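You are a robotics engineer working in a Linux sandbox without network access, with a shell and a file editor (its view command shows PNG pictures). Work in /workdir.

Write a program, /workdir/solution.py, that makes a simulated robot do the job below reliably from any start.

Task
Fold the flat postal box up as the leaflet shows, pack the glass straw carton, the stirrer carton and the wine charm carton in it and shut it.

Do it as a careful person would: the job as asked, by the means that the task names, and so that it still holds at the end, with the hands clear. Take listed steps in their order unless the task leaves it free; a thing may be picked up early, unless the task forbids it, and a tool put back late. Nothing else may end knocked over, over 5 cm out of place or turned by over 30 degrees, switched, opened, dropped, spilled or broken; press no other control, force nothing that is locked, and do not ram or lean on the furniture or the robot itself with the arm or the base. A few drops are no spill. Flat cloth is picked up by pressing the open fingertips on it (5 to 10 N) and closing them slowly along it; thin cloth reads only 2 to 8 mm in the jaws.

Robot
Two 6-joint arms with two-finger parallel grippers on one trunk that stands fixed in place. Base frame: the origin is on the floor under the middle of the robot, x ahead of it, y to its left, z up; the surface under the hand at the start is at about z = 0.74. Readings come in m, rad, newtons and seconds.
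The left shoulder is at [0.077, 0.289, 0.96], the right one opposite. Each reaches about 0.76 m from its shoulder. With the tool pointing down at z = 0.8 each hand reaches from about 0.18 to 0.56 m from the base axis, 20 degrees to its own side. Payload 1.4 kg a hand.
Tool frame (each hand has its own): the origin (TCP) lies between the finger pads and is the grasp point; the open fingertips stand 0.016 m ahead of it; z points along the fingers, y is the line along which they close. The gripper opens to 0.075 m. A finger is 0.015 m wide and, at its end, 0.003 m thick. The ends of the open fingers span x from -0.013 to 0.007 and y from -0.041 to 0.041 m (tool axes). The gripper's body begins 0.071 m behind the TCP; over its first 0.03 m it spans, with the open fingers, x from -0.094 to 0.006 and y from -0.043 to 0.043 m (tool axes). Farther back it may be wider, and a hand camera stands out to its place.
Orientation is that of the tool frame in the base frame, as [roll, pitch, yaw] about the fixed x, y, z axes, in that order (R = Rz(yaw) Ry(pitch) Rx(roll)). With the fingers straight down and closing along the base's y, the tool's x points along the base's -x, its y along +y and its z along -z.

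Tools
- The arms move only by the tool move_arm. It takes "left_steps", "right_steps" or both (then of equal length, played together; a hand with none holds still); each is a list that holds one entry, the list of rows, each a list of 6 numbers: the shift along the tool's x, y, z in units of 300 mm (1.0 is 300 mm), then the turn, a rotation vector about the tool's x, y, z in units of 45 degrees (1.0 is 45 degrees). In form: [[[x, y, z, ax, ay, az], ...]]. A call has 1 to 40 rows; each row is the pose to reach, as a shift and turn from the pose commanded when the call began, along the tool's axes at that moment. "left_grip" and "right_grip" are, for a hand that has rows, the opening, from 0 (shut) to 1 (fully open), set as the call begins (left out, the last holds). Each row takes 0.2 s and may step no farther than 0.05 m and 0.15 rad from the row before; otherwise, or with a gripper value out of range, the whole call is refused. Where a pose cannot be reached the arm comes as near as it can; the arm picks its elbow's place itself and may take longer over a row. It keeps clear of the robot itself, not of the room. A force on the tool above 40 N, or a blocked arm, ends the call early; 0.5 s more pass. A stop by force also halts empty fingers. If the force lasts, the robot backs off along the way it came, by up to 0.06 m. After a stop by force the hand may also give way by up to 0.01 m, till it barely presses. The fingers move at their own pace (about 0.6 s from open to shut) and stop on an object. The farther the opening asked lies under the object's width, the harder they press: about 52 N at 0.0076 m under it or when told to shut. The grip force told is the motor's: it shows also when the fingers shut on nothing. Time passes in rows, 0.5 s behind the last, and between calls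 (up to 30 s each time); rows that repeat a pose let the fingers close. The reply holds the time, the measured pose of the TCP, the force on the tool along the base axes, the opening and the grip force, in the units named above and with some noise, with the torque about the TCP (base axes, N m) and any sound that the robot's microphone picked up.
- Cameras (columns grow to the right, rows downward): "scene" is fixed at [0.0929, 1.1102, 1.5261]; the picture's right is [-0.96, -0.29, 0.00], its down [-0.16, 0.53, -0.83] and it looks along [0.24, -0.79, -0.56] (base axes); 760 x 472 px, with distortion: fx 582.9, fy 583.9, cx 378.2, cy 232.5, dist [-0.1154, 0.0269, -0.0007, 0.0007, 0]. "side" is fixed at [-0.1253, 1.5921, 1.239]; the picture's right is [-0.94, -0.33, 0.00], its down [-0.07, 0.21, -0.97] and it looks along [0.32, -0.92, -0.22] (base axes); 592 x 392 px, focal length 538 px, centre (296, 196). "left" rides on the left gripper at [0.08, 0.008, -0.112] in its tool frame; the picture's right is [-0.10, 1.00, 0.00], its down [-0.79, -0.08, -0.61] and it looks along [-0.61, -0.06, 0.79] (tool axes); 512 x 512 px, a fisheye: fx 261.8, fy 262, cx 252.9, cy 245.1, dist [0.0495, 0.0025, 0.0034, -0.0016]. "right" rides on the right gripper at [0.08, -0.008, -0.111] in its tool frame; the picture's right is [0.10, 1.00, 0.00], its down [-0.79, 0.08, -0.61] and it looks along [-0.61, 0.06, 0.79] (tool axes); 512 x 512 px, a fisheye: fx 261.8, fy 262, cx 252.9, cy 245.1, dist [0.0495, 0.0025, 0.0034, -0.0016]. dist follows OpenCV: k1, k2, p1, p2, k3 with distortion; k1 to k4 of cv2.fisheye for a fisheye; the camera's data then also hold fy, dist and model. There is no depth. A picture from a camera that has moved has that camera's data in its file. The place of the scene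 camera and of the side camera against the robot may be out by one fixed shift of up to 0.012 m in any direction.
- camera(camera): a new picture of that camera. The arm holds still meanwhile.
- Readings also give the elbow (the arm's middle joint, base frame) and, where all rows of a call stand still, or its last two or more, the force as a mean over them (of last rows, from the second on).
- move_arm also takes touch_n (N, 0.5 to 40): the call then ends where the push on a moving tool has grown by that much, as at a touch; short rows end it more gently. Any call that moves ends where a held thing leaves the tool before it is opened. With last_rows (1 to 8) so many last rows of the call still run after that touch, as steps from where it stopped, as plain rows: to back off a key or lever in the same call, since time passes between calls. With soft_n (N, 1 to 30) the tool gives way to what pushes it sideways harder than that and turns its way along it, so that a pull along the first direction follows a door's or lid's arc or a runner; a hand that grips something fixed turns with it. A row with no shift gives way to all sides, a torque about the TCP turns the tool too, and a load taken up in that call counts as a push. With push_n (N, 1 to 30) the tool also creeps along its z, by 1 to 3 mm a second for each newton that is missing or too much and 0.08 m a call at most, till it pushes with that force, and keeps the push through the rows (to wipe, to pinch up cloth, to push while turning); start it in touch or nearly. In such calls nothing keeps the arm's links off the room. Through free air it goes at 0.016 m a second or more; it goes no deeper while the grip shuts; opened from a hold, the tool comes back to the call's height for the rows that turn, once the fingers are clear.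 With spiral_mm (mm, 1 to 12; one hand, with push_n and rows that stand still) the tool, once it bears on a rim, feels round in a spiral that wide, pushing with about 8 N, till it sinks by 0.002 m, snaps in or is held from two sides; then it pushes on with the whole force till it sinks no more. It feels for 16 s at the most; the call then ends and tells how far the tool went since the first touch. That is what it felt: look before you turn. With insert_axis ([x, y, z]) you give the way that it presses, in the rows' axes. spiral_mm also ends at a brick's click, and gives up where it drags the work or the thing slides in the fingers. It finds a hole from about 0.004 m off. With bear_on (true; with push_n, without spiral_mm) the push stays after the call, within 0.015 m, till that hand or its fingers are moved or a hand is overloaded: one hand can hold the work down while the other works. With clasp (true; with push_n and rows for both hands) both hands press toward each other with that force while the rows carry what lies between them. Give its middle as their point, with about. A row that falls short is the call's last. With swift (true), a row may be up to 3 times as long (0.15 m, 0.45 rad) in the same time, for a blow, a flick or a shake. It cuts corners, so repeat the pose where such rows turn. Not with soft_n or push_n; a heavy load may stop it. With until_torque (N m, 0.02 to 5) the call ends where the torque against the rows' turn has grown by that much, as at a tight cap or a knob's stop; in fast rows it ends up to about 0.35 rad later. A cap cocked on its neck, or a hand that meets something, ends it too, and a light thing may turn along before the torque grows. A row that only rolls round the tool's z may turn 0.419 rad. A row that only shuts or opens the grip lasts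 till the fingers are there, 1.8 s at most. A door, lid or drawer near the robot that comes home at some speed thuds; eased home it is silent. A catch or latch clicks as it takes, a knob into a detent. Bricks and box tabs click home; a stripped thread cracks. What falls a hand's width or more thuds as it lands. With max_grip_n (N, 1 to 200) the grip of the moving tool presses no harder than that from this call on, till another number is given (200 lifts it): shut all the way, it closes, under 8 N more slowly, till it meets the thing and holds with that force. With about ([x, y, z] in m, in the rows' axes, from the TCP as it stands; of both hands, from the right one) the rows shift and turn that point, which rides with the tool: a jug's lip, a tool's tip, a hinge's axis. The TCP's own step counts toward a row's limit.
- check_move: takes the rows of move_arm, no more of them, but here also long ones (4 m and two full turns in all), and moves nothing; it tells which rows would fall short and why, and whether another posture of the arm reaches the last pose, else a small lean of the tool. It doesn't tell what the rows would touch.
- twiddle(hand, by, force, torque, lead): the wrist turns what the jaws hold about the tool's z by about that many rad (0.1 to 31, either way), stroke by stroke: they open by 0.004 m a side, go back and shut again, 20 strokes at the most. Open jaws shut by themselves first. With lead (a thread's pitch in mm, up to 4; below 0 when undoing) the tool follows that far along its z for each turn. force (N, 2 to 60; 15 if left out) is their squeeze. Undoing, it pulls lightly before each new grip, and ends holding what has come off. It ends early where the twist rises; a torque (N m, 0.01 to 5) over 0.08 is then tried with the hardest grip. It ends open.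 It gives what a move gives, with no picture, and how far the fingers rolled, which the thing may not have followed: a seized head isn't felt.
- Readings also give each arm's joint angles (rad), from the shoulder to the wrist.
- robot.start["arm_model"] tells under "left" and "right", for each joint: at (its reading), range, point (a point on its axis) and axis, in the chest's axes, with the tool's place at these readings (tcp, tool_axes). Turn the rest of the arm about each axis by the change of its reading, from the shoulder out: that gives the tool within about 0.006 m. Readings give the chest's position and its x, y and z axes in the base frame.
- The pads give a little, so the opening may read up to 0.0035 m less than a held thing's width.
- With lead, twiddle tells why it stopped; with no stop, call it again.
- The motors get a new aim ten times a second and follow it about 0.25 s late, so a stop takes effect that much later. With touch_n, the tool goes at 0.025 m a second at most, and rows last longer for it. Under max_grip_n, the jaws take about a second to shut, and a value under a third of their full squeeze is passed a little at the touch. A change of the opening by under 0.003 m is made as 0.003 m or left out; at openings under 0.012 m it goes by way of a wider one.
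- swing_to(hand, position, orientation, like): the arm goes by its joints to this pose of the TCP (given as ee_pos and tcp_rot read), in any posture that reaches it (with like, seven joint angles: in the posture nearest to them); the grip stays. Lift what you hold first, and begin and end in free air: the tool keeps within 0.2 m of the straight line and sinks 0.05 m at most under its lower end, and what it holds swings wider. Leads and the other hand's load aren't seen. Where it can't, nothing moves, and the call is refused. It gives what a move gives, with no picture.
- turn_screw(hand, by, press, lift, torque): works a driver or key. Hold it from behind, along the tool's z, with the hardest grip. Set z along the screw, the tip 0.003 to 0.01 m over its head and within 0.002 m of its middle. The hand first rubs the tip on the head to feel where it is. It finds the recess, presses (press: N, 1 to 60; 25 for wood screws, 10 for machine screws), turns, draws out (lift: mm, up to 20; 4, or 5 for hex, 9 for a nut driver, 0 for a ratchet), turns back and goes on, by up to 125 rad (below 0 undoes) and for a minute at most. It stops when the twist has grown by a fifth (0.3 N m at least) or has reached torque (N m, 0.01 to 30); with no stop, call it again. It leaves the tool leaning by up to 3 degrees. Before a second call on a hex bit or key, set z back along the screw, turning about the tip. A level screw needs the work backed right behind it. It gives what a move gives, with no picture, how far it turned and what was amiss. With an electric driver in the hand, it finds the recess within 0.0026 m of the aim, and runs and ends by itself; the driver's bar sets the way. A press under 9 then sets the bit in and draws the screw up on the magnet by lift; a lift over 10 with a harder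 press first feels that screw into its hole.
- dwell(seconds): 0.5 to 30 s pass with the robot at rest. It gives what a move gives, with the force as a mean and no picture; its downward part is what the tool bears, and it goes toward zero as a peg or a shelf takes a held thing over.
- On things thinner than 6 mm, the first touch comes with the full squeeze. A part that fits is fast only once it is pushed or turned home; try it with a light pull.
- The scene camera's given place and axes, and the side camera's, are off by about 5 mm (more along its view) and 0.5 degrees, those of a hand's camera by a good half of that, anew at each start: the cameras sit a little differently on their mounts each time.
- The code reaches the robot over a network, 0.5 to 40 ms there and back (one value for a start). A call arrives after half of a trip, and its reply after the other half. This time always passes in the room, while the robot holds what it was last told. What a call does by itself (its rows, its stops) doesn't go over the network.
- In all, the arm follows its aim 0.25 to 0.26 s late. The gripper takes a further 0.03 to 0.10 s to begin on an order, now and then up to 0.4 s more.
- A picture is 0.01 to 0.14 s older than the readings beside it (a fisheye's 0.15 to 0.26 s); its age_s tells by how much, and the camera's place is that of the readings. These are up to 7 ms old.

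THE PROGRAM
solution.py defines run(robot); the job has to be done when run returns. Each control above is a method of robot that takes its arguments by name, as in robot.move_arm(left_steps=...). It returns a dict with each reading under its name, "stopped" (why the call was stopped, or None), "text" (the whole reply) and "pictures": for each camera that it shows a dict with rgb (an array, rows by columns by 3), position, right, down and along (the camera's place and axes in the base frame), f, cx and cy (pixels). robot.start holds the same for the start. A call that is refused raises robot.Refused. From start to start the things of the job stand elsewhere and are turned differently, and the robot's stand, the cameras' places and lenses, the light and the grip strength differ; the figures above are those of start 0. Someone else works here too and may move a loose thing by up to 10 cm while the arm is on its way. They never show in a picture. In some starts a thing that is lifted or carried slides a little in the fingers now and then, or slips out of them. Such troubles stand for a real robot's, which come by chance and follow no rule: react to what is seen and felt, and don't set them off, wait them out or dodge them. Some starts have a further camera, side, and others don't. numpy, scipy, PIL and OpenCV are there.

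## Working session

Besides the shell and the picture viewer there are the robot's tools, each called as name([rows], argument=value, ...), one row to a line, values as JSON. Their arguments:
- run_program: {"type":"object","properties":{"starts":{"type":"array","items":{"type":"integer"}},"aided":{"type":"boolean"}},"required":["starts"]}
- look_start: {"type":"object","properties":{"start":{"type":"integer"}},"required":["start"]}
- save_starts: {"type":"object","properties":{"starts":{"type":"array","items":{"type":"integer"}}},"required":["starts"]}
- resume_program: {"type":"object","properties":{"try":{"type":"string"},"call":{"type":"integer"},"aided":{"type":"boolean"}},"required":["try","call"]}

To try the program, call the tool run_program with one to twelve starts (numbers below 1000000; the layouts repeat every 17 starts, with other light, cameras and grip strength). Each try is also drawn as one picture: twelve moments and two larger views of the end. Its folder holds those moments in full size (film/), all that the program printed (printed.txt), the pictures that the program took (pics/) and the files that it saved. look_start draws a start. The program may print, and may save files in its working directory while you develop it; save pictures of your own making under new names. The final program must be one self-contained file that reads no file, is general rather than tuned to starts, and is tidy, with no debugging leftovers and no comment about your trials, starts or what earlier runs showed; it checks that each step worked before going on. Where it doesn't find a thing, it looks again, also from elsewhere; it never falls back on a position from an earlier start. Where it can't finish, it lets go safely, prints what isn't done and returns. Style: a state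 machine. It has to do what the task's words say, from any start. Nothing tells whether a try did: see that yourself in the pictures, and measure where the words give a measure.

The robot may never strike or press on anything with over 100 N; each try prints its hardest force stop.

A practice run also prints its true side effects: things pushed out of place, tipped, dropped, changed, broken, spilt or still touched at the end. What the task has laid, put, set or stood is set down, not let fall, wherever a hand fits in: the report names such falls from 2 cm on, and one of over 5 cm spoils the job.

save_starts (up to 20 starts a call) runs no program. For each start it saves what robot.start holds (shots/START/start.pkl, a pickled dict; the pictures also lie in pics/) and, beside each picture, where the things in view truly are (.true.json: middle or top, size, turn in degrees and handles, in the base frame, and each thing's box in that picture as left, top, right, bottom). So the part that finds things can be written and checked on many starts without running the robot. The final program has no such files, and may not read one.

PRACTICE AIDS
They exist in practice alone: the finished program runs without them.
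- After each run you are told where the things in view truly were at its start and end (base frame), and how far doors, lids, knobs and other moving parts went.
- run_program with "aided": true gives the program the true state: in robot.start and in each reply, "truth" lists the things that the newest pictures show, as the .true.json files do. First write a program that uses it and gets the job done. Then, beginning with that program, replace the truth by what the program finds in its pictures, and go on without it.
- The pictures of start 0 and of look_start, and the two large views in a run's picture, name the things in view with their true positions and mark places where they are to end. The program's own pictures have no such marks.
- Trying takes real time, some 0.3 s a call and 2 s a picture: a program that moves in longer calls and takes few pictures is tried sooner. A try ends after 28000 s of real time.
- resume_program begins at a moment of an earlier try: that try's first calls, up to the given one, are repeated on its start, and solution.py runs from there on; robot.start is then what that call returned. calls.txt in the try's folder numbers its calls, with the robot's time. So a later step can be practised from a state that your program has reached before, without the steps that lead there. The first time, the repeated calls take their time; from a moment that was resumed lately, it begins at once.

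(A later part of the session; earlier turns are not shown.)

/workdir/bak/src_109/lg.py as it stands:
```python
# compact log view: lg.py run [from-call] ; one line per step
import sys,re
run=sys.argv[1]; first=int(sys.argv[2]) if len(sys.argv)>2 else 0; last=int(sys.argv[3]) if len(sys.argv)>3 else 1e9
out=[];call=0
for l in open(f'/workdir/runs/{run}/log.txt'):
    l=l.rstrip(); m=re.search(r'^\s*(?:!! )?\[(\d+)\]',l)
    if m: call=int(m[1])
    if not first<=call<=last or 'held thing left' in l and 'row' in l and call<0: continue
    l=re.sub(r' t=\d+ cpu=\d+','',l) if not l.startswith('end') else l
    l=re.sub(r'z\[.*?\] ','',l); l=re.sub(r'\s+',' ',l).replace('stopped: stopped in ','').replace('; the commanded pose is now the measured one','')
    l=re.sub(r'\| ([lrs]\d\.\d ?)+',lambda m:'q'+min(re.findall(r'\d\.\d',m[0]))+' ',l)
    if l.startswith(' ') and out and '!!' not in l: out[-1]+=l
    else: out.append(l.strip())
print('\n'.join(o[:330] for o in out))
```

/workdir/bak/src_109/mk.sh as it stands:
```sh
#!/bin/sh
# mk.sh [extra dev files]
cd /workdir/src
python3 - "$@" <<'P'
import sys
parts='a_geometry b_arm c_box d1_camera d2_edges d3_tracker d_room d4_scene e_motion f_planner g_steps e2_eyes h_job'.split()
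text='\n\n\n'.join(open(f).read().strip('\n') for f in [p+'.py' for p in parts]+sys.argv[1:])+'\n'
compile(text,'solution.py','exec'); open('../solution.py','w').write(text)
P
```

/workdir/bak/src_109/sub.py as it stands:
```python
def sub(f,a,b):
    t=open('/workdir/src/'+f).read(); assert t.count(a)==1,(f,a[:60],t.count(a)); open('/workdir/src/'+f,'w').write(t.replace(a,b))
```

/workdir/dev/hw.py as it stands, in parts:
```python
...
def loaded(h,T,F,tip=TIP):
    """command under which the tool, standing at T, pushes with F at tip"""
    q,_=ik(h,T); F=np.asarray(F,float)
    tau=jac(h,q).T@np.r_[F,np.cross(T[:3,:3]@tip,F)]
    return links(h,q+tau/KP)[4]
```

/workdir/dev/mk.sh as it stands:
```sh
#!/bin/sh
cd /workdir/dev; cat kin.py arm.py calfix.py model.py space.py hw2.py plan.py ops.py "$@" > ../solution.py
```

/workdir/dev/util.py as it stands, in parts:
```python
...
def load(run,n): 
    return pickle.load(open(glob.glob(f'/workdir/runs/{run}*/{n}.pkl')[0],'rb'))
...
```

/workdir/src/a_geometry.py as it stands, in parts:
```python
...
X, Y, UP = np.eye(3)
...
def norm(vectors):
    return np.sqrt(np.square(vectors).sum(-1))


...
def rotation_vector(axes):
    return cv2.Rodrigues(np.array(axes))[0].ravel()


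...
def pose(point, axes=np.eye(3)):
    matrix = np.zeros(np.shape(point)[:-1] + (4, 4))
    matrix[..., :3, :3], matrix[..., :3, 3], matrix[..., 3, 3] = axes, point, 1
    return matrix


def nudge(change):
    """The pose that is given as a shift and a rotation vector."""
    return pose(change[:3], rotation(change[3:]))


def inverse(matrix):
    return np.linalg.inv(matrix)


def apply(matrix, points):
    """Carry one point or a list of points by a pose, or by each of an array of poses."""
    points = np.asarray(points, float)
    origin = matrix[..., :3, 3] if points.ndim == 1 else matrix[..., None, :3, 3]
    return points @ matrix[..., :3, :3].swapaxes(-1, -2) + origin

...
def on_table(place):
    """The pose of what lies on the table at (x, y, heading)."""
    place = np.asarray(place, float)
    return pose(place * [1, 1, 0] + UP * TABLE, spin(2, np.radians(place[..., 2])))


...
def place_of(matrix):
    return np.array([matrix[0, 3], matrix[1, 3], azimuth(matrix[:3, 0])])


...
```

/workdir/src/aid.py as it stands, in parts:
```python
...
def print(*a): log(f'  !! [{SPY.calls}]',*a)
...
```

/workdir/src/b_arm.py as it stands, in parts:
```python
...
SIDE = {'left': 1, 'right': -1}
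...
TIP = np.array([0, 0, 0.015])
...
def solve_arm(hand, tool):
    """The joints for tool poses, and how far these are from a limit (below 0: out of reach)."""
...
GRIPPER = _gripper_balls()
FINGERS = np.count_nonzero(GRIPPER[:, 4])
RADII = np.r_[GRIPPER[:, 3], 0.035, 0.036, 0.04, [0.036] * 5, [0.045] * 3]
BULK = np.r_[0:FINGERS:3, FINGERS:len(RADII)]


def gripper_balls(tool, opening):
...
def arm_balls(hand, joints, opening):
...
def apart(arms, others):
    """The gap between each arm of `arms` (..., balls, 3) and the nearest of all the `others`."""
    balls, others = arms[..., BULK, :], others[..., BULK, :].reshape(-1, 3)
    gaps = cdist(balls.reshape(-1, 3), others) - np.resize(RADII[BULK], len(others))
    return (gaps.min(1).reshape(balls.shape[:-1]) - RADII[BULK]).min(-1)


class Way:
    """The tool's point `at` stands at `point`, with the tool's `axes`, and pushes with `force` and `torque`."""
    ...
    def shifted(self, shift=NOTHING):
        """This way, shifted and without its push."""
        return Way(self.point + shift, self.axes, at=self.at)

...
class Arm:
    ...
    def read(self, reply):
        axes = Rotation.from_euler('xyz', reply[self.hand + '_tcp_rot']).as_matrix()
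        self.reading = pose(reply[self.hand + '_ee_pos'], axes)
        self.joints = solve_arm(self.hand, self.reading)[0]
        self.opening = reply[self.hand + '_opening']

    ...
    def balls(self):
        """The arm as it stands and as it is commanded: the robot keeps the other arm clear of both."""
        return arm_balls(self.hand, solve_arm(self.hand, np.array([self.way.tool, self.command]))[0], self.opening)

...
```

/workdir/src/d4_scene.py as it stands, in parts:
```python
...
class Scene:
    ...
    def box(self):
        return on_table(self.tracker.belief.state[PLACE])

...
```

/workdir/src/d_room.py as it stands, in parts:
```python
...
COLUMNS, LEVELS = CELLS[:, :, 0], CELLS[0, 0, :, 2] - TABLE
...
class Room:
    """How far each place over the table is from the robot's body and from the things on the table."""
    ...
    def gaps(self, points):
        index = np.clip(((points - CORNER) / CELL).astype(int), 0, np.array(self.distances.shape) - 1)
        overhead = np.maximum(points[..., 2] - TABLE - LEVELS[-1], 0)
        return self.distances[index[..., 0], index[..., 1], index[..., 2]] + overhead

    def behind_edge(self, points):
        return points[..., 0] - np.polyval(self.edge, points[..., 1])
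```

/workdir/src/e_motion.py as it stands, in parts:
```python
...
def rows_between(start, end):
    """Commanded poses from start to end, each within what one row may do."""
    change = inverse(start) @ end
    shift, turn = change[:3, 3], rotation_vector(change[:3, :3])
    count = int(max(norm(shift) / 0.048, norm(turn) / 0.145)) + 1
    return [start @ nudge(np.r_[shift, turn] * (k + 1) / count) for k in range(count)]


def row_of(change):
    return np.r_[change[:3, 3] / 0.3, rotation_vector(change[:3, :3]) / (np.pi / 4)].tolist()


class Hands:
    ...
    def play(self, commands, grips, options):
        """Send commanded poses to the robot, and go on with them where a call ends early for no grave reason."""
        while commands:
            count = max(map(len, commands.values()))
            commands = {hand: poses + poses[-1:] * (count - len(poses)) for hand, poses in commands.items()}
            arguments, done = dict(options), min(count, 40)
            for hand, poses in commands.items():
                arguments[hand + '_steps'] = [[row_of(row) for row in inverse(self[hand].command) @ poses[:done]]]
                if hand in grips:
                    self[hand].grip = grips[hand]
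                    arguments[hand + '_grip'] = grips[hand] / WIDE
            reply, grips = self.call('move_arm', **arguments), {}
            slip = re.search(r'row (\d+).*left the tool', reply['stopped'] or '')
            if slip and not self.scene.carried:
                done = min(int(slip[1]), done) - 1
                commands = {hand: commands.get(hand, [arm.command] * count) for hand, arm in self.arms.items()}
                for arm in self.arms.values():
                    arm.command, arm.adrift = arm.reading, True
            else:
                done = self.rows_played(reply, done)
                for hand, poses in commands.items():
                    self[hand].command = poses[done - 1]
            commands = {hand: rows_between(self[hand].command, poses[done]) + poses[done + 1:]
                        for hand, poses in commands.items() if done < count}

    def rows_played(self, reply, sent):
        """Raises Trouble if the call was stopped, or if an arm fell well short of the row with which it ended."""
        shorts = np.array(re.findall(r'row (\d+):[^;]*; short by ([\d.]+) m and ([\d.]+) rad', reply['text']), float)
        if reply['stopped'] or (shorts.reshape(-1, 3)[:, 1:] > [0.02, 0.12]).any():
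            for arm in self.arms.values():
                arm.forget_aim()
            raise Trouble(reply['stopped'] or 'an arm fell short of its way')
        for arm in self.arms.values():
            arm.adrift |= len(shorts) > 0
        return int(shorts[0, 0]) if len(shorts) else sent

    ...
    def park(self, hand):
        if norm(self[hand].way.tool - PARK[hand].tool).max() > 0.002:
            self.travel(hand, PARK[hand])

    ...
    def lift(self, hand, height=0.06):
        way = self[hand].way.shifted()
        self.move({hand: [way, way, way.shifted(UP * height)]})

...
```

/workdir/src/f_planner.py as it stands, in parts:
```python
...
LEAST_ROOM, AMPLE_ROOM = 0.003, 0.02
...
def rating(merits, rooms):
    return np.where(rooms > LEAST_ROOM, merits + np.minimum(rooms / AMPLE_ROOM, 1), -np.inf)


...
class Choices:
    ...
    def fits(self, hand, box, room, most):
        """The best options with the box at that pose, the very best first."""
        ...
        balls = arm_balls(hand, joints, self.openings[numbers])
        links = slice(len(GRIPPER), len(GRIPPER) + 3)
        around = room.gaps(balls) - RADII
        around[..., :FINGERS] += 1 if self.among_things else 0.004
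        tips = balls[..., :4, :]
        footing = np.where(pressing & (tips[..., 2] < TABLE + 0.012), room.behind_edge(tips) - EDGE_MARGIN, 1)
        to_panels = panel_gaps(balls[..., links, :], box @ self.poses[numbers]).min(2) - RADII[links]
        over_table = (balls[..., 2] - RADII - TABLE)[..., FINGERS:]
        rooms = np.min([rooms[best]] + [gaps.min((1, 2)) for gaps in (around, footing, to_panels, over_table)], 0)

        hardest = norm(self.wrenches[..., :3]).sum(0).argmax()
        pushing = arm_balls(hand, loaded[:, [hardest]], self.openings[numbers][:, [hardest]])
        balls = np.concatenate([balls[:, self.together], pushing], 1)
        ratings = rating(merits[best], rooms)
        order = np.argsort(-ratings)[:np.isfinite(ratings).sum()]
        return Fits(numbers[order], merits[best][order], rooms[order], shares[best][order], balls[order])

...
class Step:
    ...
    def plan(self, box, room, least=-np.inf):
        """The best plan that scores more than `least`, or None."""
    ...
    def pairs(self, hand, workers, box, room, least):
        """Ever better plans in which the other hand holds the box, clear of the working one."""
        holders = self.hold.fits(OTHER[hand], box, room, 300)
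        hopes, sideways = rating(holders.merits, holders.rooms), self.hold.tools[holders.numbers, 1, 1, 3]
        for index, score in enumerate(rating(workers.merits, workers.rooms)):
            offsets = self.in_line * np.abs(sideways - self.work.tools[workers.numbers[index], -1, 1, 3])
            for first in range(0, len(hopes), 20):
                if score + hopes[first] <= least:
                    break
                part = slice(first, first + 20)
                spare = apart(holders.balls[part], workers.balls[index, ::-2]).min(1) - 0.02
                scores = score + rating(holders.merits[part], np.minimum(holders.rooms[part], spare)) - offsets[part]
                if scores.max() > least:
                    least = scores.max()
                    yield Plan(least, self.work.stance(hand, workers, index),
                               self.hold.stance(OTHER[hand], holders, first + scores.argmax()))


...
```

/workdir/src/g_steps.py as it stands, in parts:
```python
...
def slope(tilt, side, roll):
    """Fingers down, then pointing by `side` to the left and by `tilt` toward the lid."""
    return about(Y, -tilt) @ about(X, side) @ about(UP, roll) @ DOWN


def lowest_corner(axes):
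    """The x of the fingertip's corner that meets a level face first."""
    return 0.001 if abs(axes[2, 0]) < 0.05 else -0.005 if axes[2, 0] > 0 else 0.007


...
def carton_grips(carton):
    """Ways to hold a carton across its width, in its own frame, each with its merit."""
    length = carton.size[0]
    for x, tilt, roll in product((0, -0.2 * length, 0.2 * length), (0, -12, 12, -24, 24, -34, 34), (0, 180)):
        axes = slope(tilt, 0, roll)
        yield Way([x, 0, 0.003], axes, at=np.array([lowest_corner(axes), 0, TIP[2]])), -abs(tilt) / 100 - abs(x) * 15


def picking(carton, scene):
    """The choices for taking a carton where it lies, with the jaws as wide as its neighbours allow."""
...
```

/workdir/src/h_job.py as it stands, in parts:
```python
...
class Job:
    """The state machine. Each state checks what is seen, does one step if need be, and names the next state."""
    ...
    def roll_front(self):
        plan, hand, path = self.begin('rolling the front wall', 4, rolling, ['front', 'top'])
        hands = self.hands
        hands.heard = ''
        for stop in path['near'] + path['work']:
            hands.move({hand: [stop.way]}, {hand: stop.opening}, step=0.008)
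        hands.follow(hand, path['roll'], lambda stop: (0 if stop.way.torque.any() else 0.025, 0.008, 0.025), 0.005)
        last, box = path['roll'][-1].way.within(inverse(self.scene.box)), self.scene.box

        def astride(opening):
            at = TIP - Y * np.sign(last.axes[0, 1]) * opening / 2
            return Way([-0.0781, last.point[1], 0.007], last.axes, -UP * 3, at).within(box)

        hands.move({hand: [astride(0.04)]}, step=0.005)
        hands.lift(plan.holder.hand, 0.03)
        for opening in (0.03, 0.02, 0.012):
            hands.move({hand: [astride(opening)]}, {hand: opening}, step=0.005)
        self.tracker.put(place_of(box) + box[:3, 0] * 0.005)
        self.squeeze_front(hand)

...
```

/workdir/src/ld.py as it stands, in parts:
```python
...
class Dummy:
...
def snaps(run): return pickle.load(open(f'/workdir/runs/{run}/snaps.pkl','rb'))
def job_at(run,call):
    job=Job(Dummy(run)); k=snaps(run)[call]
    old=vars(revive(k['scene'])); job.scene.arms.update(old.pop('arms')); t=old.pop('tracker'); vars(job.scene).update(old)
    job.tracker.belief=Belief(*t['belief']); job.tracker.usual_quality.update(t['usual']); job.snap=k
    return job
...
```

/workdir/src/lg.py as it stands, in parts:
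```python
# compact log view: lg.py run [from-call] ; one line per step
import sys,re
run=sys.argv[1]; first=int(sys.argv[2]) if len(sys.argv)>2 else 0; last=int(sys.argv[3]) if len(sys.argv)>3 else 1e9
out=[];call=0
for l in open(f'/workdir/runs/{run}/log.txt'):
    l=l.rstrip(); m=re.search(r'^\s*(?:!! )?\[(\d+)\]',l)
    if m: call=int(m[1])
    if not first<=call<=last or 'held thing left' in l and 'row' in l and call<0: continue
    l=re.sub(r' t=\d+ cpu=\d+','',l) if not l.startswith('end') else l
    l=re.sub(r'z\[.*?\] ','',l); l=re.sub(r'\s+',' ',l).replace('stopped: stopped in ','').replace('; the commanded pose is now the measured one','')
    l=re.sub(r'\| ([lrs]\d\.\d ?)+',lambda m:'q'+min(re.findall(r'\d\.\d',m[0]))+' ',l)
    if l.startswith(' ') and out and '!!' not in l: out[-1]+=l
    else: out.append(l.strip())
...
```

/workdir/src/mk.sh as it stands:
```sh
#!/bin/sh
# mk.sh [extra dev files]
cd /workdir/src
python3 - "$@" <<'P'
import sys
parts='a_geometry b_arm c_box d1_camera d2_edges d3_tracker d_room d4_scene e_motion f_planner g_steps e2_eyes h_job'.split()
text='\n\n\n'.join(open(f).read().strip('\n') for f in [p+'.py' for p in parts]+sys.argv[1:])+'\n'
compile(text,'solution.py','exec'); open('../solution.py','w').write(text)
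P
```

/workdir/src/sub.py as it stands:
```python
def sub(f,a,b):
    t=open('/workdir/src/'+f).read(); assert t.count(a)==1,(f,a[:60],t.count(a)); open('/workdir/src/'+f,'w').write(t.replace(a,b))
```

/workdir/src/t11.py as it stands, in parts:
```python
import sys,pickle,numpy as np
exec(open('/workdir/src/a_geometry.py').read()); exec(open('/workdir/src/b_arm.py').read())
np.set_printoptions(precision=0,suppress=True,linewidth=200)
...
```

```bash
cd /workdir/src && cp -r /workdir/src /workdir/bak/src_111pre 2>/dev/null; cat > /tmp/p.py <<'E'
from sub import sub
sub('a_geometry.py','''def inverse(matrix):
    return np.linalg.inv(matrix)
''','''def inverse(matrix):
    return np.linalg.inv(matrix)


def change_to(start, end):
    """The shift and the rotation vector that lead from one pose to another, along the axes of the first."""
    change = inverse(start) @ end
    return np.r_[change[:3, 3], rotation_vector(change[:3, :3])]
''')
sub('e_motion.py','''    change = inverse(start) @ end
    shift, turn = change[:3, 3], rotation_vector(change[:3, :3])
    count = int(max(norm(shift) / 0.048, norm(turn) / 0.145)) + 1
    return [start @ nudge(np.r_[shift, turn] * (k + 1) / count) for k in range(count)]


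def row_of(change):
    return np.r_[change[:3, 3] / 0.3, rotation_vector(change[:3, :3]) / (np.pi / 4)].tolist()
''','''    change = change_to(start, end)
    count = int(max(norm(change[:3]) / 0.048, norm(change[3:]) / 0.145)) + 1
    return [start @ nudge(change * (k + 1) / count) for k in range(count)]


def steps_of(start, poses):
    return [[(change_to(start, end) / np.repeat([0.3, np.pi / 4], 3)).tolist() for end in poses]]
''')
sub('e_motion.py',"[[row_of(row) for row in inverse(self[hand].command) @ poses[:done]]]","steps_of(self[hand].command, poses[:done])")
sub('e_motion.py','''                done = self.rows_played(reply, done)
                for hand, poses in commands.items():
                    self[hand].command = poses[done - 1]
''','''                done, lack = self.rows_played(reply, done)
                for hand, poses in commands.items():
                    before, last = ([self[hand].command] + poses)[done - 1:done + 1]
                    back = change_to(last, before)
                    self[hand].command = last @ nudge(back * min(lack / (norm(back[:3]) + 1e-6), 1))
                    commands[hand] = list(self[hand].command @ inverse(last) @ poses)
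''')
sub('e_motion.py','''        """Raises Trouble if the call was stopped, or if an arm fell well short of the row with which it ended."""
''','''        """With which row a call ended, and how far short of it; raises Trouble if that is far or if it was stopped."""
''')
sub('e_motion.py',"        return int(shorts[0, 0]) if len(shorts) else sent","        return (int(shorts[0, 0]), shorts[0, 1]) if len(shorts) else (sent, 0)")
sub('b_arm.py','''BULK = np.r_[0:FINGERS:3, FINGERS:len(RADII)]
''','''BULK = np.r_[0:FINGERS:3, FINGERS:len(RADII)]
GIRTH = RADII[BULK] + 0.005 * (BULK >= len(GRIPPER))
''')
sub('b_arm.py','''np.resize(RADII[BULK], len(others))
    return (gaps.min(1).reshape(balls.shape[:-1]) - RADII[BULK]).min(-1)''','''np.resize(GIRTH, len(others))
    return (gaps.min(1).reshape(balls.shape[:-1]) - GIRTH).min(-1)''')
sub('f_planner.py',"workers.balls[index, ::-2]","workers.balls[index]")
sub('f_planner.py','''        rooms = np.min([rooms[best]] + [gaps.min((1, 2)) for gaps in (around, footing, to_panels, over_table)], 0)

        hardest = norm(self.wrenches[..., :3]).sum(0).argmax()
        pushing = arm_balls(hand, loaded[:, [hardest]], self.openings[numbers][:, [hardest]])
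''','''        hardest = norm(self.wrenches[..., :3]).sum(0).argmax()
        pushing = arm_balls(hand, loaded[:, [hardest]], self.openings[numbers][:, [hardest]])
        to_body = BARE_ROOM.gaps(pushing) - RADII + LEAST_ROOM
        rooms = np.min([rooms[best]] + [gaps.min((1, 2)) for gaps in (around, footing, to_panels, over_table, to_body)], 0)

''')
sub('d_room.py','''        return points[..., 0] - np.polyval(self.edge, points[..., 1])''','''        return points[..., 0] - np.polyval(self.edge, points[..., 1])


BARE_ROOM = Room(np.zeros(COLUMNS.shape[:2]), (0, 0))''')
sub('h_job.py','''        hands.lift(plan.holder.hand, 0.03)
''','''        hands.lift(plan.holder.hand, 0.02)
        hands.park(plan.holder.hand)
''')
E
cp /tmp/p.py p.py; python3 p.py; rm p.py; : > x.py; (python3 t20.py 110_start19@60 110_start24@60 110_start32@60 110_start27@60 > /tmp/o1 2>&1 &  python3 t20.py 109_start22@60 110_start31@60 110_start33@60 110_start34@60 109_start1@60 > /tmp/o2 2>&1; wait); cat /tmp/o1 /tmp/o2
```

```text
110_start19@60 [0.44 0.15 0.9 ] lift-side_l:2.0 fold-side_l:1.8 lift-side_r:1.8/0.97 fold-side_r:1.8 slide[ 0.41  0.17 82.  ] bend-ear_lf:1.2 slide[ 0.41  0.15 46.  ] bend-ear_rf:1.0 bend-ear_rf:1.4 bend-ear_lb:1.8 slide[ 0.41  0.17 94.  ] bend-ear_rb:1.4 bend-front:1.9 roll-wall:1.5 seat-wall:2.0 slide[  0.55   0.14 160.  ] lift-wing_l:1.9 fold-wing_l:1.5 lift-wing_r:2.0 fold-wing_r:1.8 slide[ 0.41  0.17 82.  ] rais-wall:1.0 bend-flap:0.9 pack1.2 slide[ 0.38  0.15 82.  ] pack1.5 pack1.2 shut-lid:1.4 OK cpu 17
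110_start24@60 [   0.47    0.08 -154.25] lift-side_r:2.0 slide[   0.45    0.1  -198.19] slide[  0.45   0.11 142.98] fold-side_r:1.6 slide[ 0.41  0.15 38.07] lift-side_l:2.0 fold-side_l:1.8 slide[ 0.41  0.17 82.  ] bend-ear_lf:1.3 slide[ 0.36  0.12 70.  ] bend-ear_rf:1.3 bend-ear_rf:1.4 bend-ear_lb:1.8 slide[ 0.41  0.17 94.  ] bend-ear_rb:1.4 bend-front:1.9 roll-wall:1.5 seat-wall:2.0 slide[  0.52   0.14 160.  ] lift-wing_l:1.8 slide[  0.55   0.14 160.  ] fold-wing_l:1.7 lift-wing_r:2.0 fold-wing_r:1.8 slide[ 0.41  0.17 82.  ] rais-wall:1.0 bend-flap:0.9 pack1.2 slide[ 0.36  0.12 70.  ] pack1.7 NOGRIP shut-lid:1.5 OK cpu 19
110_start32@60 [ 0.41  0.17 -7.11] lift-side_r:2.0 fold-side_r:2.0 lift-side_l:2.0 fold-side_l:1.8 slide[ 0.44  0.2  82.  ] bend-ear_lf:1.3 slide[ 0.41  0.15 46.  ] bend-ear_rf:1.0 bend-ear_rf:1.4 bend-ear_lb:1.8 slide[  0.41   0.17 106.  ] bend-ear_rb:1.4 bend-front:1.9 roll-wall:1.5 seat-wall:2.0 slide[  0.55   0.14 160.  ] lift-wing_l:1.5 fold-wing_l:1.5 lift-wing_r:2.0 fold-wing_r:1.8 slide[ 0.41  0.17 82.  ] rais-wall:1.0 bend-flap:0.9 pack1.2 slide[ 0.38  0.15 82.  ] pack1.5 pack1.2 shut-lid:1.4 OK cpu 17
110_start27@60 [ 0.48  0.18 62.67] lift-side_l:1.8 fold-side_l:1.7 slide[0.41 0.15 6.  ] lift-side_r:2.0 fold-side_r:2.0 slide[ 0.44  0.15 82.  ] bend-ear_lf:1.4 slide[ 0.46  0.22 46.  ] bend-ear_rf:0.8 bend-ear_rf:1.4 bend-ear_lb:1.6 slide[  0.44   0.17 106.  ] bend-ear_rb:1.4 bend-front:1.9 roll-wall:1.5 seat-wall:2.0 slide[  0.57   0.21 172.  ] lift-wing_l:1.8 fold-wing_l:1.9 lift-wing_r:2.0 fold-wing_r:1.4 slide[ 0.44  0.15 82.  ] rais-wall:0.5 bend-flap:1.3 pack1.2 slide[ 0.44  0.07 82.  ] pack1.5 pack1.4 shut-lid:1.4 OK cpu 18
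109_start22@60 [  0.39   0.29 116.2 ] lift-side_r:2.0 drag[  0.36   0.2  116.2 ] fold-side_r:1.5 slide[ 0.41  0.15 30.  ] lift-side_l:2.0 fold-side_l:1.8 slide[ 0.44  0.17 82.  ] bend-ear_lf:1.4 slide[ 0.34  0.2  58.  ] bend-ear_rf:1.2 bend-ear_rf:1.2 bend-ear_lb:1.7 slide[ 0.41  0.17 94.  ] bend-ear_rb:1.4 bend-front:1.9 roll-wall:1.5 seat-wall:2.0 lift-wing_l:1.8 slide[  0.55   0.14 160.  ] fold-wing_l:1.6 lift-wing_r:2.0 fold-wing_r:1.8 slide[ 0.41  0.17 82.  ] rais-wall:1.0 bend-flap:0.9 pack0.5 slide[ 0.36  0.12 70.  ] pack1.7 pack1.2 shut-lid:1.5 OK cpu 17
110_start31@60 [ 0.46  0.21 51.91] lift-side_l:2.0 fold-side_l:1.7 slide[ 0.41  0.2  30.  ] lift-side_r:2.0 fold-side_r:1.8 slide[ 0.46  0.2  82.  ] bend-ear_lf:1.4 slide[ 0.46  0.25 46.  ] bend-ear_rf:0.9 slide[ 0.41  0.22 82.  ] bend-ear_rf:1.4 bend-ear_lb:1.8 slide[  0.41   0.22 106.  ] bend-ear_rb:1.4 bend-front:1.7 roll-wall:1.3 seat-wall:2.0 slide[  0.52   0.14 160.  ] lift-wing_l:1.8 slide[  0.55   0.14 160.  ] fold-wing_l:1.6 lift-wing_r:2.0 fold-wing_r:1.8 slide[ 0.41  0.17 82.  ] rais-wall:1.0 bend-flap:0.9 pack1.2 slide[ 0.36  0.12 70.  ] pack1.7 pack1.2 shut-lid:1.5 OK cpu 20
110_start33@60 [ 0.4   0.25 10.79] lift-side_r:2.0 fold-side_r:1.8 lift-side_l:2.0 fold-side_l:1.3 slide[ 0.41  0.27 82.  ] bend-ear_lf:1.1 slide[ 0.34  0.2  58.  ] bend-ear_rf:1.2 bend-ear_rf:1.2 bend-ear_lb:1.7 slide[  0.36   0.22 106.  ] bend-ear_rb:1.4 bend-front:1.7 roll-wall:1.0 seat-wall:2.0 slide[  0.55   0.18 160.  ] lift-wing_l:1.9 fold-wing_l:1.7 lift-wing_r:2.0 fold-wing_r:1.3 slide[ 0.41  0.17 82.  ] rais-wall:1.0 bend-flap:0.9 pack1.2 slide[ 0.38  0.15 82.  ] pack1.5 pack1.2 shut-lid:1.4 OK cpu 15
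110_start34@60 [ 0.39  0.17 -1.19] lift-side_r:2.0 fold-side_r:2.0 lift-side_l:2.0 fold-side_l:1.8 slide[ 0.41  0.17 82.  ] bend-ear_lf:1.3 slide[ 0.34  0.15 70.  ] bend-ear_rf:1.3 slide[ 0.41  0.17 82.  ] bend-ear_rf:1.4 bend-ear_lb:1.7 bend-ear_rb:0.9 bend-ear_rb:1.5 bend-front:2.0 roll-wall:1.5 seat-wall:2.0 lift-wing_l:2.0 slide[  0.55   0.14 160.  ] fold-wing_l:1.7 lift-wing_r:2.0 fold-wing_r:1.8 slide[ 0.41  0.17 82.  ] rais-wall:1.0 bend-flap:0.9 slide[ 0.38  0.12 82.  ] pack1.3 pack1.3 pack1.2 shut-lid:1.4 OK cpu 17
109_start1@60 [  0.36   0.17 -16.14] lift-side_l:2.0 fold-side_l:1.9 lift-side_r:2.0 fold-side_r:1.8 slide[ 0.41  0.17 82.  ] bend-ear_lf:1.3 slide[ 0.36  0.17 58.  ] bend-ear_rf:1.3 slide[ 0.41  0.17 82.  ] bend-ear_rf:1.4 bend-ear_lb:1.7 bend-ear_rb:0.9 bend-ear_rb:1.5 bend-front:2.0 roll-wall:1.5 seat-wall:2.0 lift-wing_l:2.0 slide[  0.55   0.14 160.  ] fold-wing_l:1.6 lift-wing_r:2.0 fold-wing_r:1.8 slide[ 0.41  0.17 82.  ] rais-wall:1.0 bend-flap:0.9 slide[ 0.36  0.1  82.  ] pack1.4 pack1.7 pack1.4 shut-lid:1.6 OK cpu 17
```

```bash
cd /workdir/src && ./mk.sh truth.py aid.py && python3 lg.py 110_start24 1000 1500 | tail -22 | cut -c1-330; cat d4_scene.py
```

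```text
[1013] bending flap plan 0.9 l at [ 0.41 0.17 82.64] -> ^134 | flap 82/79 q0.5 err 6 -4 -0.3
[1039] packing the glass straw carton [1043] glass s True err [ 1. -7. 0.] 0 tilt 0 grip slid [-5.9 0. 0. ] [0. 0. 0.]
[1057] packing the stirrer carton
[1057] sliding the box plan 1.2 r at [ 0.41 0.17 82.63] -> ^91 | side_l 90/90 q1.2 err 4 -5 -0.3 [1076] stirrer True err [ 3. -5. 0.] 0 tilt 0 grip slid [0. 0. 0.] [0. 0. 0.]
[1090] packing the wine charm carton
!! [1090] In state pack: no hand reaches the wine charm carton.
[1093] packing the wine charm carton [1107] wine ch False [1107] wine ch does not show
!! [1107] In state pack: the wine charm carton is not where it was.
[1110] packing the wine charm carton [1123] wine ch False [1123] wine ch does not show
!! [1123] In state pack: the wine charm carton is not where it was.
[1126] packing the wine charm carton [1139] wine ch False [1139] wine ch does not show grip slid [0. 0. 0.] [0. 0. 0.]
[1155] shutting the lid [1164] view 178 left does not fit [1167] search True r1.3 r1.4 r1.4 l1.0 l1.1 l1.2 l1.1 l1.2 r1.4 r1.6 r1.7 r1.7 err 4 -5 -0.4 plan 1.5 r at [ 0.38 0.15 82.57] plan 1.1 r at [ 0.38 0.15 82.49] plan 1.1 r at [ 0.38 0.15 82.5 ] plan 1.1 r at [ 0.38 0.15 82.5 ] plan 1.5 l at [ 0.38 0.15 81.83] -> ^91 ^95 ^10
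end [1202] t=2152 cpu=86 ear_lf=90 top=88 front=90 inner=92 side_l=90 ear_rf=90 side_r=91 ear_lb=92 back=88 ear_rb=92 wing_l=100 lid=94 flap=85 wing_r=100


# ======================================================================== the cartons

LYING_SPREAD = np.array([0.02, 0.02, 0.002, 0.002, 0.002, 0.3])
HELD_SPREAD = np.array([0.006, 0.002, 0.004, 0.01, 0.05, 0.01])
Sighting = namedtuple('Sighting', 'merit pose size')
Load = namedtuple('Load', 'carton grip balls')


def silhouette(size, eye):
    """Points on the outline of a block that stands on the origin, as it is seen from `eye`."""
    facing = np.array([-1, 1])[:, None] * (eye - size * UP / 2) > size / 2
    points = []
    for axis, a, b in product(range(3), (0, 1), (0, 1)):
        first, second = (axis + 1) % 3, (axis + 2) % 3
        if facing[a, first] != facing[b, second]:
            shares = np.linspace(-0.42, 0.42, int(size[axis] / 0.01) + 3)
            points += [np.roll([share, a - 0.5, b - 0.5], axis) for share in shares]
    return (np.array(points) + UP / 2) * size


def unhidden(view, points, panels):
    """Which of the points neither an arm nor a panel hides."""
    rays = points - view.eye
    before_panels = cast(view.eye, unit(rays)[None], panels[None])[0][0] > norm(rays) - 0.008
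    return before_panels & view.shows(shrunk(view.open, 2), view.project(points))


class Carton:
    """A carton is known by its hue. Its frame lies under its middle, with x along it.

    `slot` is its place in the box, and `berth` its pose in the box's frame once it has been packed.
    """

    def __init__(self, name, size, hues, slot):
        self.name, self.size, self.hues, self.slot = name, np.array(size), hues, slot
        self.pose, self.berth = None, None

    def top(self, carton_pose):
        """Points all over its upper face."""
        return apply(carton_pose, np.mgrid[-0.45:0.45:12j, -0.35:0.35:4j, 1:2].reshape(3, -1).T * self.size)

    def gaps(self, points):
        local = apply(inverse(self.pose), points) - UP * self.size / 2
        return norm(np.maximum(np.abs(local) - self.size / 2, 0))

    def patches(self, view):
        """The patches of the carton's hue, closed over its print and over the parts that glare has washed out."""
        hue, strength = view.colours(0.7, GLARE_TINT)
        aside = np.radians(np.abs(wrap(hue - np.mean(self.hues))) - np.ptp(self.hues) / 2) * strength
        faint = view.open & (view.shade > 2.9) & (strength > 0.06) & (aside < 0.02) & (np.abs(hue - 55) > 33)
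        mask = ndimage.binary_propagation(shrunk(faint & (strength > 0.2) & (aside < 0), 1), mask=shrunk(faint, 1))
        mask = joined(patches(shrunk(grown(mask, 4), 3), 60), mask)
        return [ndimage.binary_fill_holes(patch) for patch in patches(shrunk(grown(mask, 16), 16), 60)[:3]]

    def shows_at(self, carton_pose, view, panels):
        """Whether a view has the carton's hue on most of what it would show of it at that pose."""
        points = self.top(carton_pose)
        pixels = view.project(points)[unhidden(view, points, panels)]
        return len(pixels) > 12 and view.shows(joined(self.patches(view), view.open), pixels).mean() > 0.6

    @staticmethod
    def fitted(view, patch, size, guess, spread, panels):
        """The pose near the guess at which a block's outline runs round the patch. The box's panels may hide it."""
        inside, outside = (cv2.distanceTransform(np.uint8(mask), cv2.DIST_L2, 5) for mask in (patch, ~patch))
        distances, step = blur(outside - inside, 1), np.zeros(6)
        for window in (20, 10, 6, 4, 3, 2, 2):
            poses = np.array([guess @ nudge((step + change) * spread) for change in 0.04 * np.eye(7, 6, -1)])
            points = apply(poses, silhouette(size, apply(inverse(poses[0]), view.eye)))
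            seen, misses = unhidden(view, points[0], panels), sample(distances, view.project(points))
            slopes, weights = (misses[1:] - misses[0]) / 0.04, seen / (1 + (misses[0] / window) ** 2) ** 2
            step -= np.linalg.solve((slopes * weights) @ slopes.T + np.eye(6), (slopes * weights) @ misses[0] + step)
        hits = seen & (np.abs(misses[0]) < 2.5)
        return Sighting(hits.mean() - 0.5 * (seen & ~hits).mean(), guess @ nudge(step * spread), size)

    def sightings(self, view, panels):
        """How the carton might lie to show as it does: on its broad face, or on its narrow one."""
        length, (height, width) = self.size[0], sorted(self.size[1:])
        for patch, size in product(self.patches(view), np.array([[length, width, height], [length, height, width]])):
            spots = view.on_level(np.argwhere(patch)[:, ::-1], TABLE + 0.003 + 0.7 * size[2])
            middle, (first, second), turn = cv2.minAreaRect(np.float32(spots[:, :2] * 1000))
            guess = pose(np.r_[middle, 3] / 1000 + UP * TABLE, about(UP, turn + 90 * (first < second)))
            guesses = [guess] if max(first, second) > 400 * length else []
            if self.pose is not None and norm(self.pose[:2, 3] - guess[:2, 3]) < 0.04:
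                guesses.append(on_table(place_of(self.pose)) @ pose(UP * 0.003))
            for guess in guesses:
                sighting = self.fitted(view, patch, size, guess, LYING_SPREAD, panels)
                yield sighting._replace(merit=sighting.merit - 0.15 * (size[2] > height) - norm(view.eye - guess[:3, 3]) / 5)


# ======================================================================== all that is known

class Scene:
    """The arms, the box, the cartons and the room round them, as far as they have been seen."""

    def __init__(self, start):
        self.arms = {hand: Arm(hand, start) for hand in SIDE}
        self.tracker, self.carried = Tracker(self.arms), None
        self.cartons = [Carton('glass straw carton', (0.125, 0.04, 0.019), (155, 205), (0.007, 0)),
                        Carton('stirrer carton', (0.115, 0.034, 0.018), (-110, -27), (0.003, -0.05)),
                        Carton('wine charm carton', (0.075, 0.045, 0.02), (-24, 22), (0.003, 0.054))]
        self.furniture = self.room = Room(TALLEST, (0, 0.2))

    @property
    def box(self):
        return on_table(self.tracker.belief.state[PLACE])

    @property
    def angles(self):
        return angles_in(self.tracker.belief.state)

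    @property
    def panels(self):
        return poses_in(self.tracker.belief.state)

    def find(self, carton, views, least_merit=0.35):
        """Place a carton where the best of the views shows it; returns whether any does."""
        sightings = [sighting for view in views for sighting in carton.sightings(view, self.panels)]
        merit, found, size = max(sightings, key=lambda sighting: sighting.merit, default=(0, None, None))
        if merit < least_merit:
            return False
        place = place_of(found)
        if carton.pose is not None and carton.pose[:3, 0] @ found[:3, 0] < 0:
            place[2] += 180
        carton.pose, carton.size = on_table(place) @ pose(UP * 0.004), size
        self.note_cartons()
        return True

    def in_box(self, carton):
        if carton.pose is None or self.angles['front'] < 80:
            return False
        return (np.abs(apply(inverse(self.box), carton.pose[:3, 3])[:2]) < [0.06, 0.09]).all()

    def furnish(self, views):
        self.furniture = Room.carved([view for view in views if view.arm])
        middles = [carton.pose[:3, 3] for carton in self.cartons if carton.pose is not None]
        if middles:
            self.furniture = self.furniture.with_tray(np.mean(middles, 0))
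        self.note_cartons()

    def others(self, carton):
        """The other cartons whose places are known; those that are packed go along with the box."""
        for other in self.cartons:
            if other.berth is not None:
                other.pose = self.box @ other.berth
        return [other for other in self.cartons if other is not carton and other.pose is not None]

    def note_cartons(self):
        lying = self.others(self.carried and self.carried.carton)
        self.room = self.furniture.with_cartons([carton for carton in lying if not self.in_box(carton)])

    def bed(self, carton):
        """The height at which a carton comes to lie in its slot: on the floor, or on one that has fallen there."""
        outline = apply(self.box, carton.top(pose([*carton.slot, -0.01])))
        return CARD + max([other.size[2] for other in self.others(carton) if other.gaps(outline).min() < 0.008], default=0)

    def pick_up(self, carton, grip):
        balls = np.array(list(product((-0.4, 0, 0.4), (-0.3, 0.3), [0.5]))) * carton.size
        self.carried = Load(carton, grip, apply(inverse(grip.tool), balls))
        self.note_cartons()

    def see_grip(self, view):
        """Correct the grip for how far the carried carton has slid lengthwise in the jaws."""
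        carton, grip, _ = self.carried
        guess = view.arm.tool @ inverse(grip.tool)
        sightings = [carton.fitted(view, patch, carton.size, guess, HELD_SPREAD, self.panels) for patch in carton.patches(view)]
        best = max(sightings, key=lambda sighting: sighting.merit, default=None)
        if best and best.merit > 0.3:
            slid = (inverse(guess) @ best.pose)[0, 3]
            self.pick_up(carton, grip.shifted(-X * slid * (abs(slid) > 0.003)))
```

```bash
cd /workdir/src && cat > t26.py <<'E'
exec(open('/workdir/src/ld.py').read())
for a in sys.argv[1:]:
    run,call=a.split('@'); call=max(c for c in snaps(run) if c<=int(call)); job=job_at(run,call); s=job.scene
    print(a,np.round(place_of(s.box),2))
    for c in s.cartons:
        if c.berth is not None or c.pose is None: continue
        ch=picking(c,s); out=[]
        for h in SIDE:
            m=solve_arm(h,s.box@ch.tools)[1].min(1); f=ch.fits(h,s.box,s.room,30)
            out.append(f'{h[0]}: reach {(m>0.03).sum()} best {m.max():.2f} fits {len(f.numbers)} {np.round(rating(f.merits,f.rooms)[:1],2)}')
        print('  ',c.name[:6],np.round(place_of(c.pose),2),len(ch.options),*out)
E
python3 t26.py 110_start24@1090 110_start24@60 110_start19@60 110_start32@60 110_start27@60 109_start22@60 110_start31@60 110_start33@60 110_start34@60 109_start1@60 109_start20@60 109_start29@60; python3 - <<'E'
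import json,glob
for s in range(17):
    T={}
    for f in glob.glob(f'/workdir/shots/{s}/pics/*.true.json'):
        d=json.load(open(f)); d=d if isinstance(d,list) else d.get('things',d)
        for t in d: T[t['name']]=t
    print(s,*[f"{n[:5]} {t['centre'][0]:.2f} {t['centre'][1]:.2f} {t.get('yaw',0):.0f} |" for n,t in sorted(T.items()) if 'carton' in n or 'tray' in n])
E
```

```text
110_start24@1090 [ 0.38  0.15 82.7 ]
   wine c [ 0.63 -0.32 84.21] 42 l: reach 0 best -2.02 fits 0 [] r: reach 0 best -0.52 fits 0 []
110_start24@60 [   0.47    0.08 -154.25]
   glass  [ 0.5  -0.21 53.61] 42 l: reach 0 best -1.29 fits 0 [] r: reach 13 best 1.11 fits 13 [1.48]
   stirre [ 0.56 -0.26 50.64] 42 l: reach 0 best -2.14 fits 0 [] r: reach 8 best 0.93 fits 8 [1.24]
   wine c [ 0.63 -0.32 84.21] 42 l: reach 0 best -2.02 fits 0 [] r: reach 0 best -0.52 fits 0 []
110_start19@60 [0.44 0.15 0.9 ]
   glass  [ 0.45 -0.11 22.03] 42 l: reach 0 best 0.02 fits 0 [] r: reach 13 best 1.12 fits 13 [1.48]
   stirre [ 0.48 -0.18 18.44] 42 l: reach 0 best -0.62 fits 0 [] r: reach 13 best 1.09 fits 13 [1.48]
   wine c [ 0.49 -0.25 16.87] 42 l: reach 0 best -1.28 fits 0 [] r: reach 12 best 1.08 fits 12 [1.48]
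110_start32@60 [ 0.41  0.17 -7.11]
   glass  [ 0.56 -0.22 34.78] 42 l: reach 0 best -1.85 fits 0 [] r: reach 8 best 1.19 fits 8 [1.24]
   stirre [ 0.52 -0.15 31.38] 42 l: reach 0 best -1.00 fits 0 [] r: reach 10 best 1.23 fits 10 [1.36]
   wine c [ 0.47 -0.09 29.22] 42 l: reach 0 best -0.19 fits 0 [] r: reach 11 best 1.20 fits 11 [1.36]
110_start27@60 [ 0.48  0.18 62.67]
   glass  [ 0.52 -0.29 13.69] 42 l: reach 0 best -1.66 fits 0 [] r: reach 11 best 1.23 fits 11 [1.36]
   stirre [ 0.5  -0.22 10.97] 42 l: reach 0 best -0.82 fits 0 [] r: reach 11 best 1.17 fits 11 [1.4]
   wine c [ 0.48 -0.14  7.8 ] 42 l: reach 0 best 0.02 fits 0 [] r: reach 12 best 1.15 fits 12 [1.36]
109_start22@60 [  0.39   0.29 116.2 ]
   glass  [ 0.24 -0.14 89.31] 42 l: reach 10 best 1.22 fits 10 [0.66] r: reach 27 best 0.77 fits 23 [0.78]
   stirre [ 0.34 -0.15 91.58] 42 l: reach 7 best 0.89 fits 7 [1.24] r: reach 35 best 0.83 fits 28 [1.48]
   wine c [ 0.4  -0.14 83.84] 41 l: reach 4 best 0.38 fits 4 [1.14] r: reach 29 best 0.99 fits 28 [1.48]
110_start31@60 [ 0.46  0.21 51.91]
   glass  [  0.4   -0.1  111.37] 42 l: reach 7 best 1.03 fits 7 [1.24] r: reach 42 best 0.65 fits 30 [1.48]
   stirre [  0.33  -0.13 110.71] 42 l: reach 8 best 1.25 fits 8 [1.24] r: reach 41 best 0.77 fits 30 [1.48]
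   wine c [  0.27  -0.16 110.91] 42 l: reach 8 best 1.20 fits 8 [1.24] r: reach 40 best 0.75 fits 29 [1.48]
110_start33@60 [ 0.4   0.25 10.79]
   glass  [ 0.51 -0.16 13.15] 42 l: reach 0 best -0.40 fits 0 [] r: reach 10 best 1.18 fits 10 [1.36]
   stirre [ 0.5  -0.08 11.26] 42 l: reach 0 best 0.02 fits 0 [] r: reach 8 best 1.18 fits 8 [1.36]
   wine c [ 0.48 -0.01  7.62] 42 l: reach 6 best 0.66 fits 6 [1.24] r: reach 7 best 1.03 fits 7 [1.24]
110_start34@60 [ 0.39  0.17 -1.19]
   glass  [ 0.25 -0.15 72.56] 42 l: reach 10 best 1.06 fits 9 [1.04] r: reach 22 best 0.76 fits 17 [1.48]
   stirre [ 0.32 -0.18 69.57] 42 l: reach 4 best 0.43 fits 4 [1.14] r: reach 24 best 0.84 fits 20 [1.48]
   wine c [ 0.39 -0.21 65.57] 42 l: reach 0 best 0.01 fits 0 [] r: reach 25 best 0.89 fits 21 [1.48]
109_start1@60 [  0.36   0.17 -16.14]
   glass  [  0.33  -0.27 156.14] 42 l: reach 0 best -0.25 fits 0 [] r: reach 21 best 0.81 fits 17 [1.48]
   stirre [  0.37  -0.2  153.92] 42 l: reach 2 best 0.30 fits 2 [0.8] r: reach 22 best 0.87 fits 21 [1.48]
   wine c [  0.4   -0.14 152.9 ] 42 l: reach 5 best 0.66 fits 5 [1.14] r: reach 25 best 0.95 fits 25 [1.48]
109_start20@60 [  0.46   0.34 -10.9 ]
   glass  [ 0.42  0.   49.12] 42 l: reach 42 best 0.41 fits 30 [1.48] r: reach 10 best 1.19 fits 10 [1.36]
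   stirre [ 0.48 -0.05 46.45] 42 l: reach 0 best -0.28 fits 0 [] r: reach 8 best 1.19 fits 8 [1.36]
   wine c [ 0.53 -0.1  47.85] 42 l: reach 0 best -1.02 fits 0 [] r: reach 8 best 1.06 fits 8 [1.24]
109_start29@60 [ 0.44  0.17 64.95]
   glass  [  0.5   -0.16 136.35] 42 l: reach 1 best 0.08 fits 1 [0.17] r: reach 27 best 0.83 fits 26 [1.48]
   stirre [  0.44  -0.21 132.63] 42 l: reach 1 best 0.03 fits 1 [-0.05] r: reach 32 best 0.97 fits 29 [1.48]
   wine c [  0.38  -0.26 128.7 ] 42 l: reach 0 best -0.15 fits 0 [] r: reach 32 best 0.86 fits 28 [1.48]
0 glass 0.25 -0.16 71 | stirr 0.32 -0.18 68 | white 0.32 -0.18 68 | wine  0.39 -0.21 65 |
1 glass 0.33 -0.27 157 | stirr 0.36 -0.20 154 | white 0.36 -0.20 154 | wine  0.40 -0.14 151 |
2 glass 0.46 -0.11 21 | stirr 0.48 -0.18 18 | white 0.48 -0.18 18 | wine  0.50 -0.25 15 |
3 glass 0.43 0.01 50 | stirr 0.48 -0.05 47 | wine  0.54 -0.10 44 |
4 glass 0.64 -0.19 -124 | stirr 0.57 -0.14 -127 | wine  0.52 -0.10 -130 |
5 glass 0.24 -0.13 90 | stirr 0.32 -0.14 87 | white 0.32 -0.14 87 | wine  0.39 -0.14 84 |
6 glass 0.41 -0.18 -123 | stirr 0.35 -0.13 -126 | wine  0.29 -0.09 -129 |
7 glass 0.49 -0.21 54 | stirr 0.55 -0.25 51 | wine  0.60 -0.30 48 |
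8 glass 0.35 -0.18 88 | stirr 0.42 -0.19 85 | white 0.42 -0.19 85 | wine  0.50 -0.19 82 |
9 glass 0.32 -0.16 88 | stirr 0.40 -0.17 85 | white 0.40 -0.17 85 | wine  0.47 -0.18 82 |
10 glass 0.52 -0.29 -166 | stirr 0.50 -0.22 -169 | wine  0.49 -0.15 -172 |
11 glass 0.50 -0.19 -110 | stirr 0.43 -0.16 -113 | white 0.43 -0.16 -113 | wine  0.36 -0.13 -116 |
12 glass 0.49 -0.16 -45 | stirr 0.44 -0.21 -48 | white 0.44 -0.21 -48 | wine  0.39 -0.26 -51 |
13 glass 0.46 -0.27 -100 | stirr 0.39 -0.26 -103 | white 0.39 -0.26 -103 | wine  0.32 -0.24 -106 |
14 glass 0.41 -0.10 -66 | stirr 0.34 -0.12 -69 | white 0.34 -0.12 -69 | wine  0.28 -0.15 -72 |
15 glass 0.55 -0.22 -145 | stirr 0.51 -0.16 -148 | white 0.51 -0.16 -148 | wine  0.47 -0.10 -151 |
16 glass 0.52 -0.16 -167 | stirr 0.50 -0.09 -170 | wine  0.49 -0.01 -173 |
```

```bash
cd /workdir/src && cat > t27.py <<'E'
exec(open('/workdir/src/ld.py').read())
import json
rng=np.random.default_rng(0); job=Job(Dummy(0))
for s in range(17):
    T={}
    for f in glob.glob(f'/workdir/shots/{s}/pics/*.true.json'):
        d=json.load(open(f)); d=d if isinstance(d,list) else d.get('things',d)
        for t in d: T[t['name']]=t
    out=[]
    for c in job.scene.cartons:
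        t=T[c.name]; G=np.array([[w.tool,w.shifted(UP*0.08).tool] for w,m in carton_grips(c)])
        def n(d): 
            P=on_table(np.r_[t['centre'][:2],t['yaw']]+d)@pose(UP*0.004); return sum((solve_arm(h,P@G)[1].min(1)>0.03).sum() for h in SIDE)
        def moved():
            a=rng.uniform(0,6.3); return np.r_[np.cos(a),np.sin(a),0]*rng.uniform(0.03,0.1)+[0,0,rng.uniform(-30,30)]
        out.append(f"{n(0)} {np.mean([n(rng.normal(0,1,3)*[0.01,0.01,4])>0 for k in range(50)]):.2f} {np.mean([n(moved())>0 for k in range(100)]):.2f} |")
    print(s,*out)
E
python3 t27.py
```

```text
0 30 1.00 1.00 | 28 1.00 1.00 | 25 1.00 1.00 |
1 21 1.00 1.00 | 24 1.00 1.00 | 32 1.00 1.00 |
2 13 1.00 1.00 | 13 1.00 1.00 | 12 1.00 1.00 |
3 52 1.00 1.00 | 8 1.00 1.00 | 7 1.00 1.00 |
4 1 0.84 0.67 | 5 1.00 0.90 | 8 1.00 1.00 |
5 38 1.00 1.00 | 38 1.00 1.00 | 35 1.00 1.00 |
6 17 1.00 1.00 | 34 1.00 1.00 | 51 1.00 1.00 |
7 14 1.00 1.00 | 10 1.00 0.98 | 5 1.00 0.79 |
8 39 1.00 1.00 | 37 1.00 1.00 | 32 1.00 0.96 |
9 40 1.00 1.00 | 37 1.00 1.00 | 32 1.00 1.00 |
10 11 1.00 1.00 | 11 1.00 1.00 | 11 1.00 1.00 |
11 23 1.00 0.98 | 17 1.00 1.00 | 35 1.00 1.00 |
12 28 1.00 0.99 | 32 1.00 1.00 | 32 1.00 1.00 |
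13 41 1.00 1.00 | 37 1.00 1.00 | 34 1.00 1.00 |
14 49 1.00 1.00 | 49 1.00 1.00 | 46 1.00 1.00 |
15 8 1.00 1.00 | 10 1.00 1.00 | 11 1.00 1.00 |
16 10 1.00 1.00 | 8 1.00 1.00 | 13 1.00 1.00 |
```

```bash
cd /workdir/src && cat > p.py <<'E'
from sub import sub
sub('g_steps.py','''    length = carton.size[0]
    for x, tilt, roll in product((0, -0.2 * length, 0.2 * length), (0, -12, 12, -24, 24, -34, 34), (0, 180)):
        axes = slope(tilt, 0, roll)
        yield Way([x, 0, 0.003], axes, at=np.array([lowest_corner(axes), 0, TIP[2]])), -abs(tilt) / 100 - abs(x) * 15
''','''    leans = list(product((0, -12, 12, -24, 24, -34, 34), [0])) + list(product((0, -20, 20, -34, 34), (-11, 11)))
    for x, (tilt, side), roll in product(carton.size[0] * np.array([0, -0.2, 0.2]), leans, (0, 180)):
        axes = slope(tilt, side, roll)
        way = Way([x, 0, 0.003 + abs(side) / 2000], axes, at=np.array([lowest_corner(axes), 0, TIP[2]]))
        yield way, -abs(tilt) / 100 - abs(x) * 15 - abs(side) / 9
''')
E
python3 p.py; python3 t27.py | sed -n '5p;8,9p'; python3 src/lg.py 107_start4 2>/dev/null | tail -3; ls ../runs | grep "start4$\|start21$"
```

```text
4 5 1.00 0.86 | 14 1.00 0.99 | 21 1.00 1.00 |
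7 34 1.00 1.00 | 24 1.00 1.00 | 12 1.00 0.91 |
8 95 1.00 1.00 | 86 1.00 1.00 | 74 1.00 1.00 |
043_start4
107_start4
```

```bash
cd /workdir/src && ./mk.sh truth.py aid.py && rm -rf ../bak/src_111pre && cp -r ../src ../bak/src_111 && df -h /workdir | tail -1
```

```text
/dev/vda        252G  6.1G   76G   8% /
```

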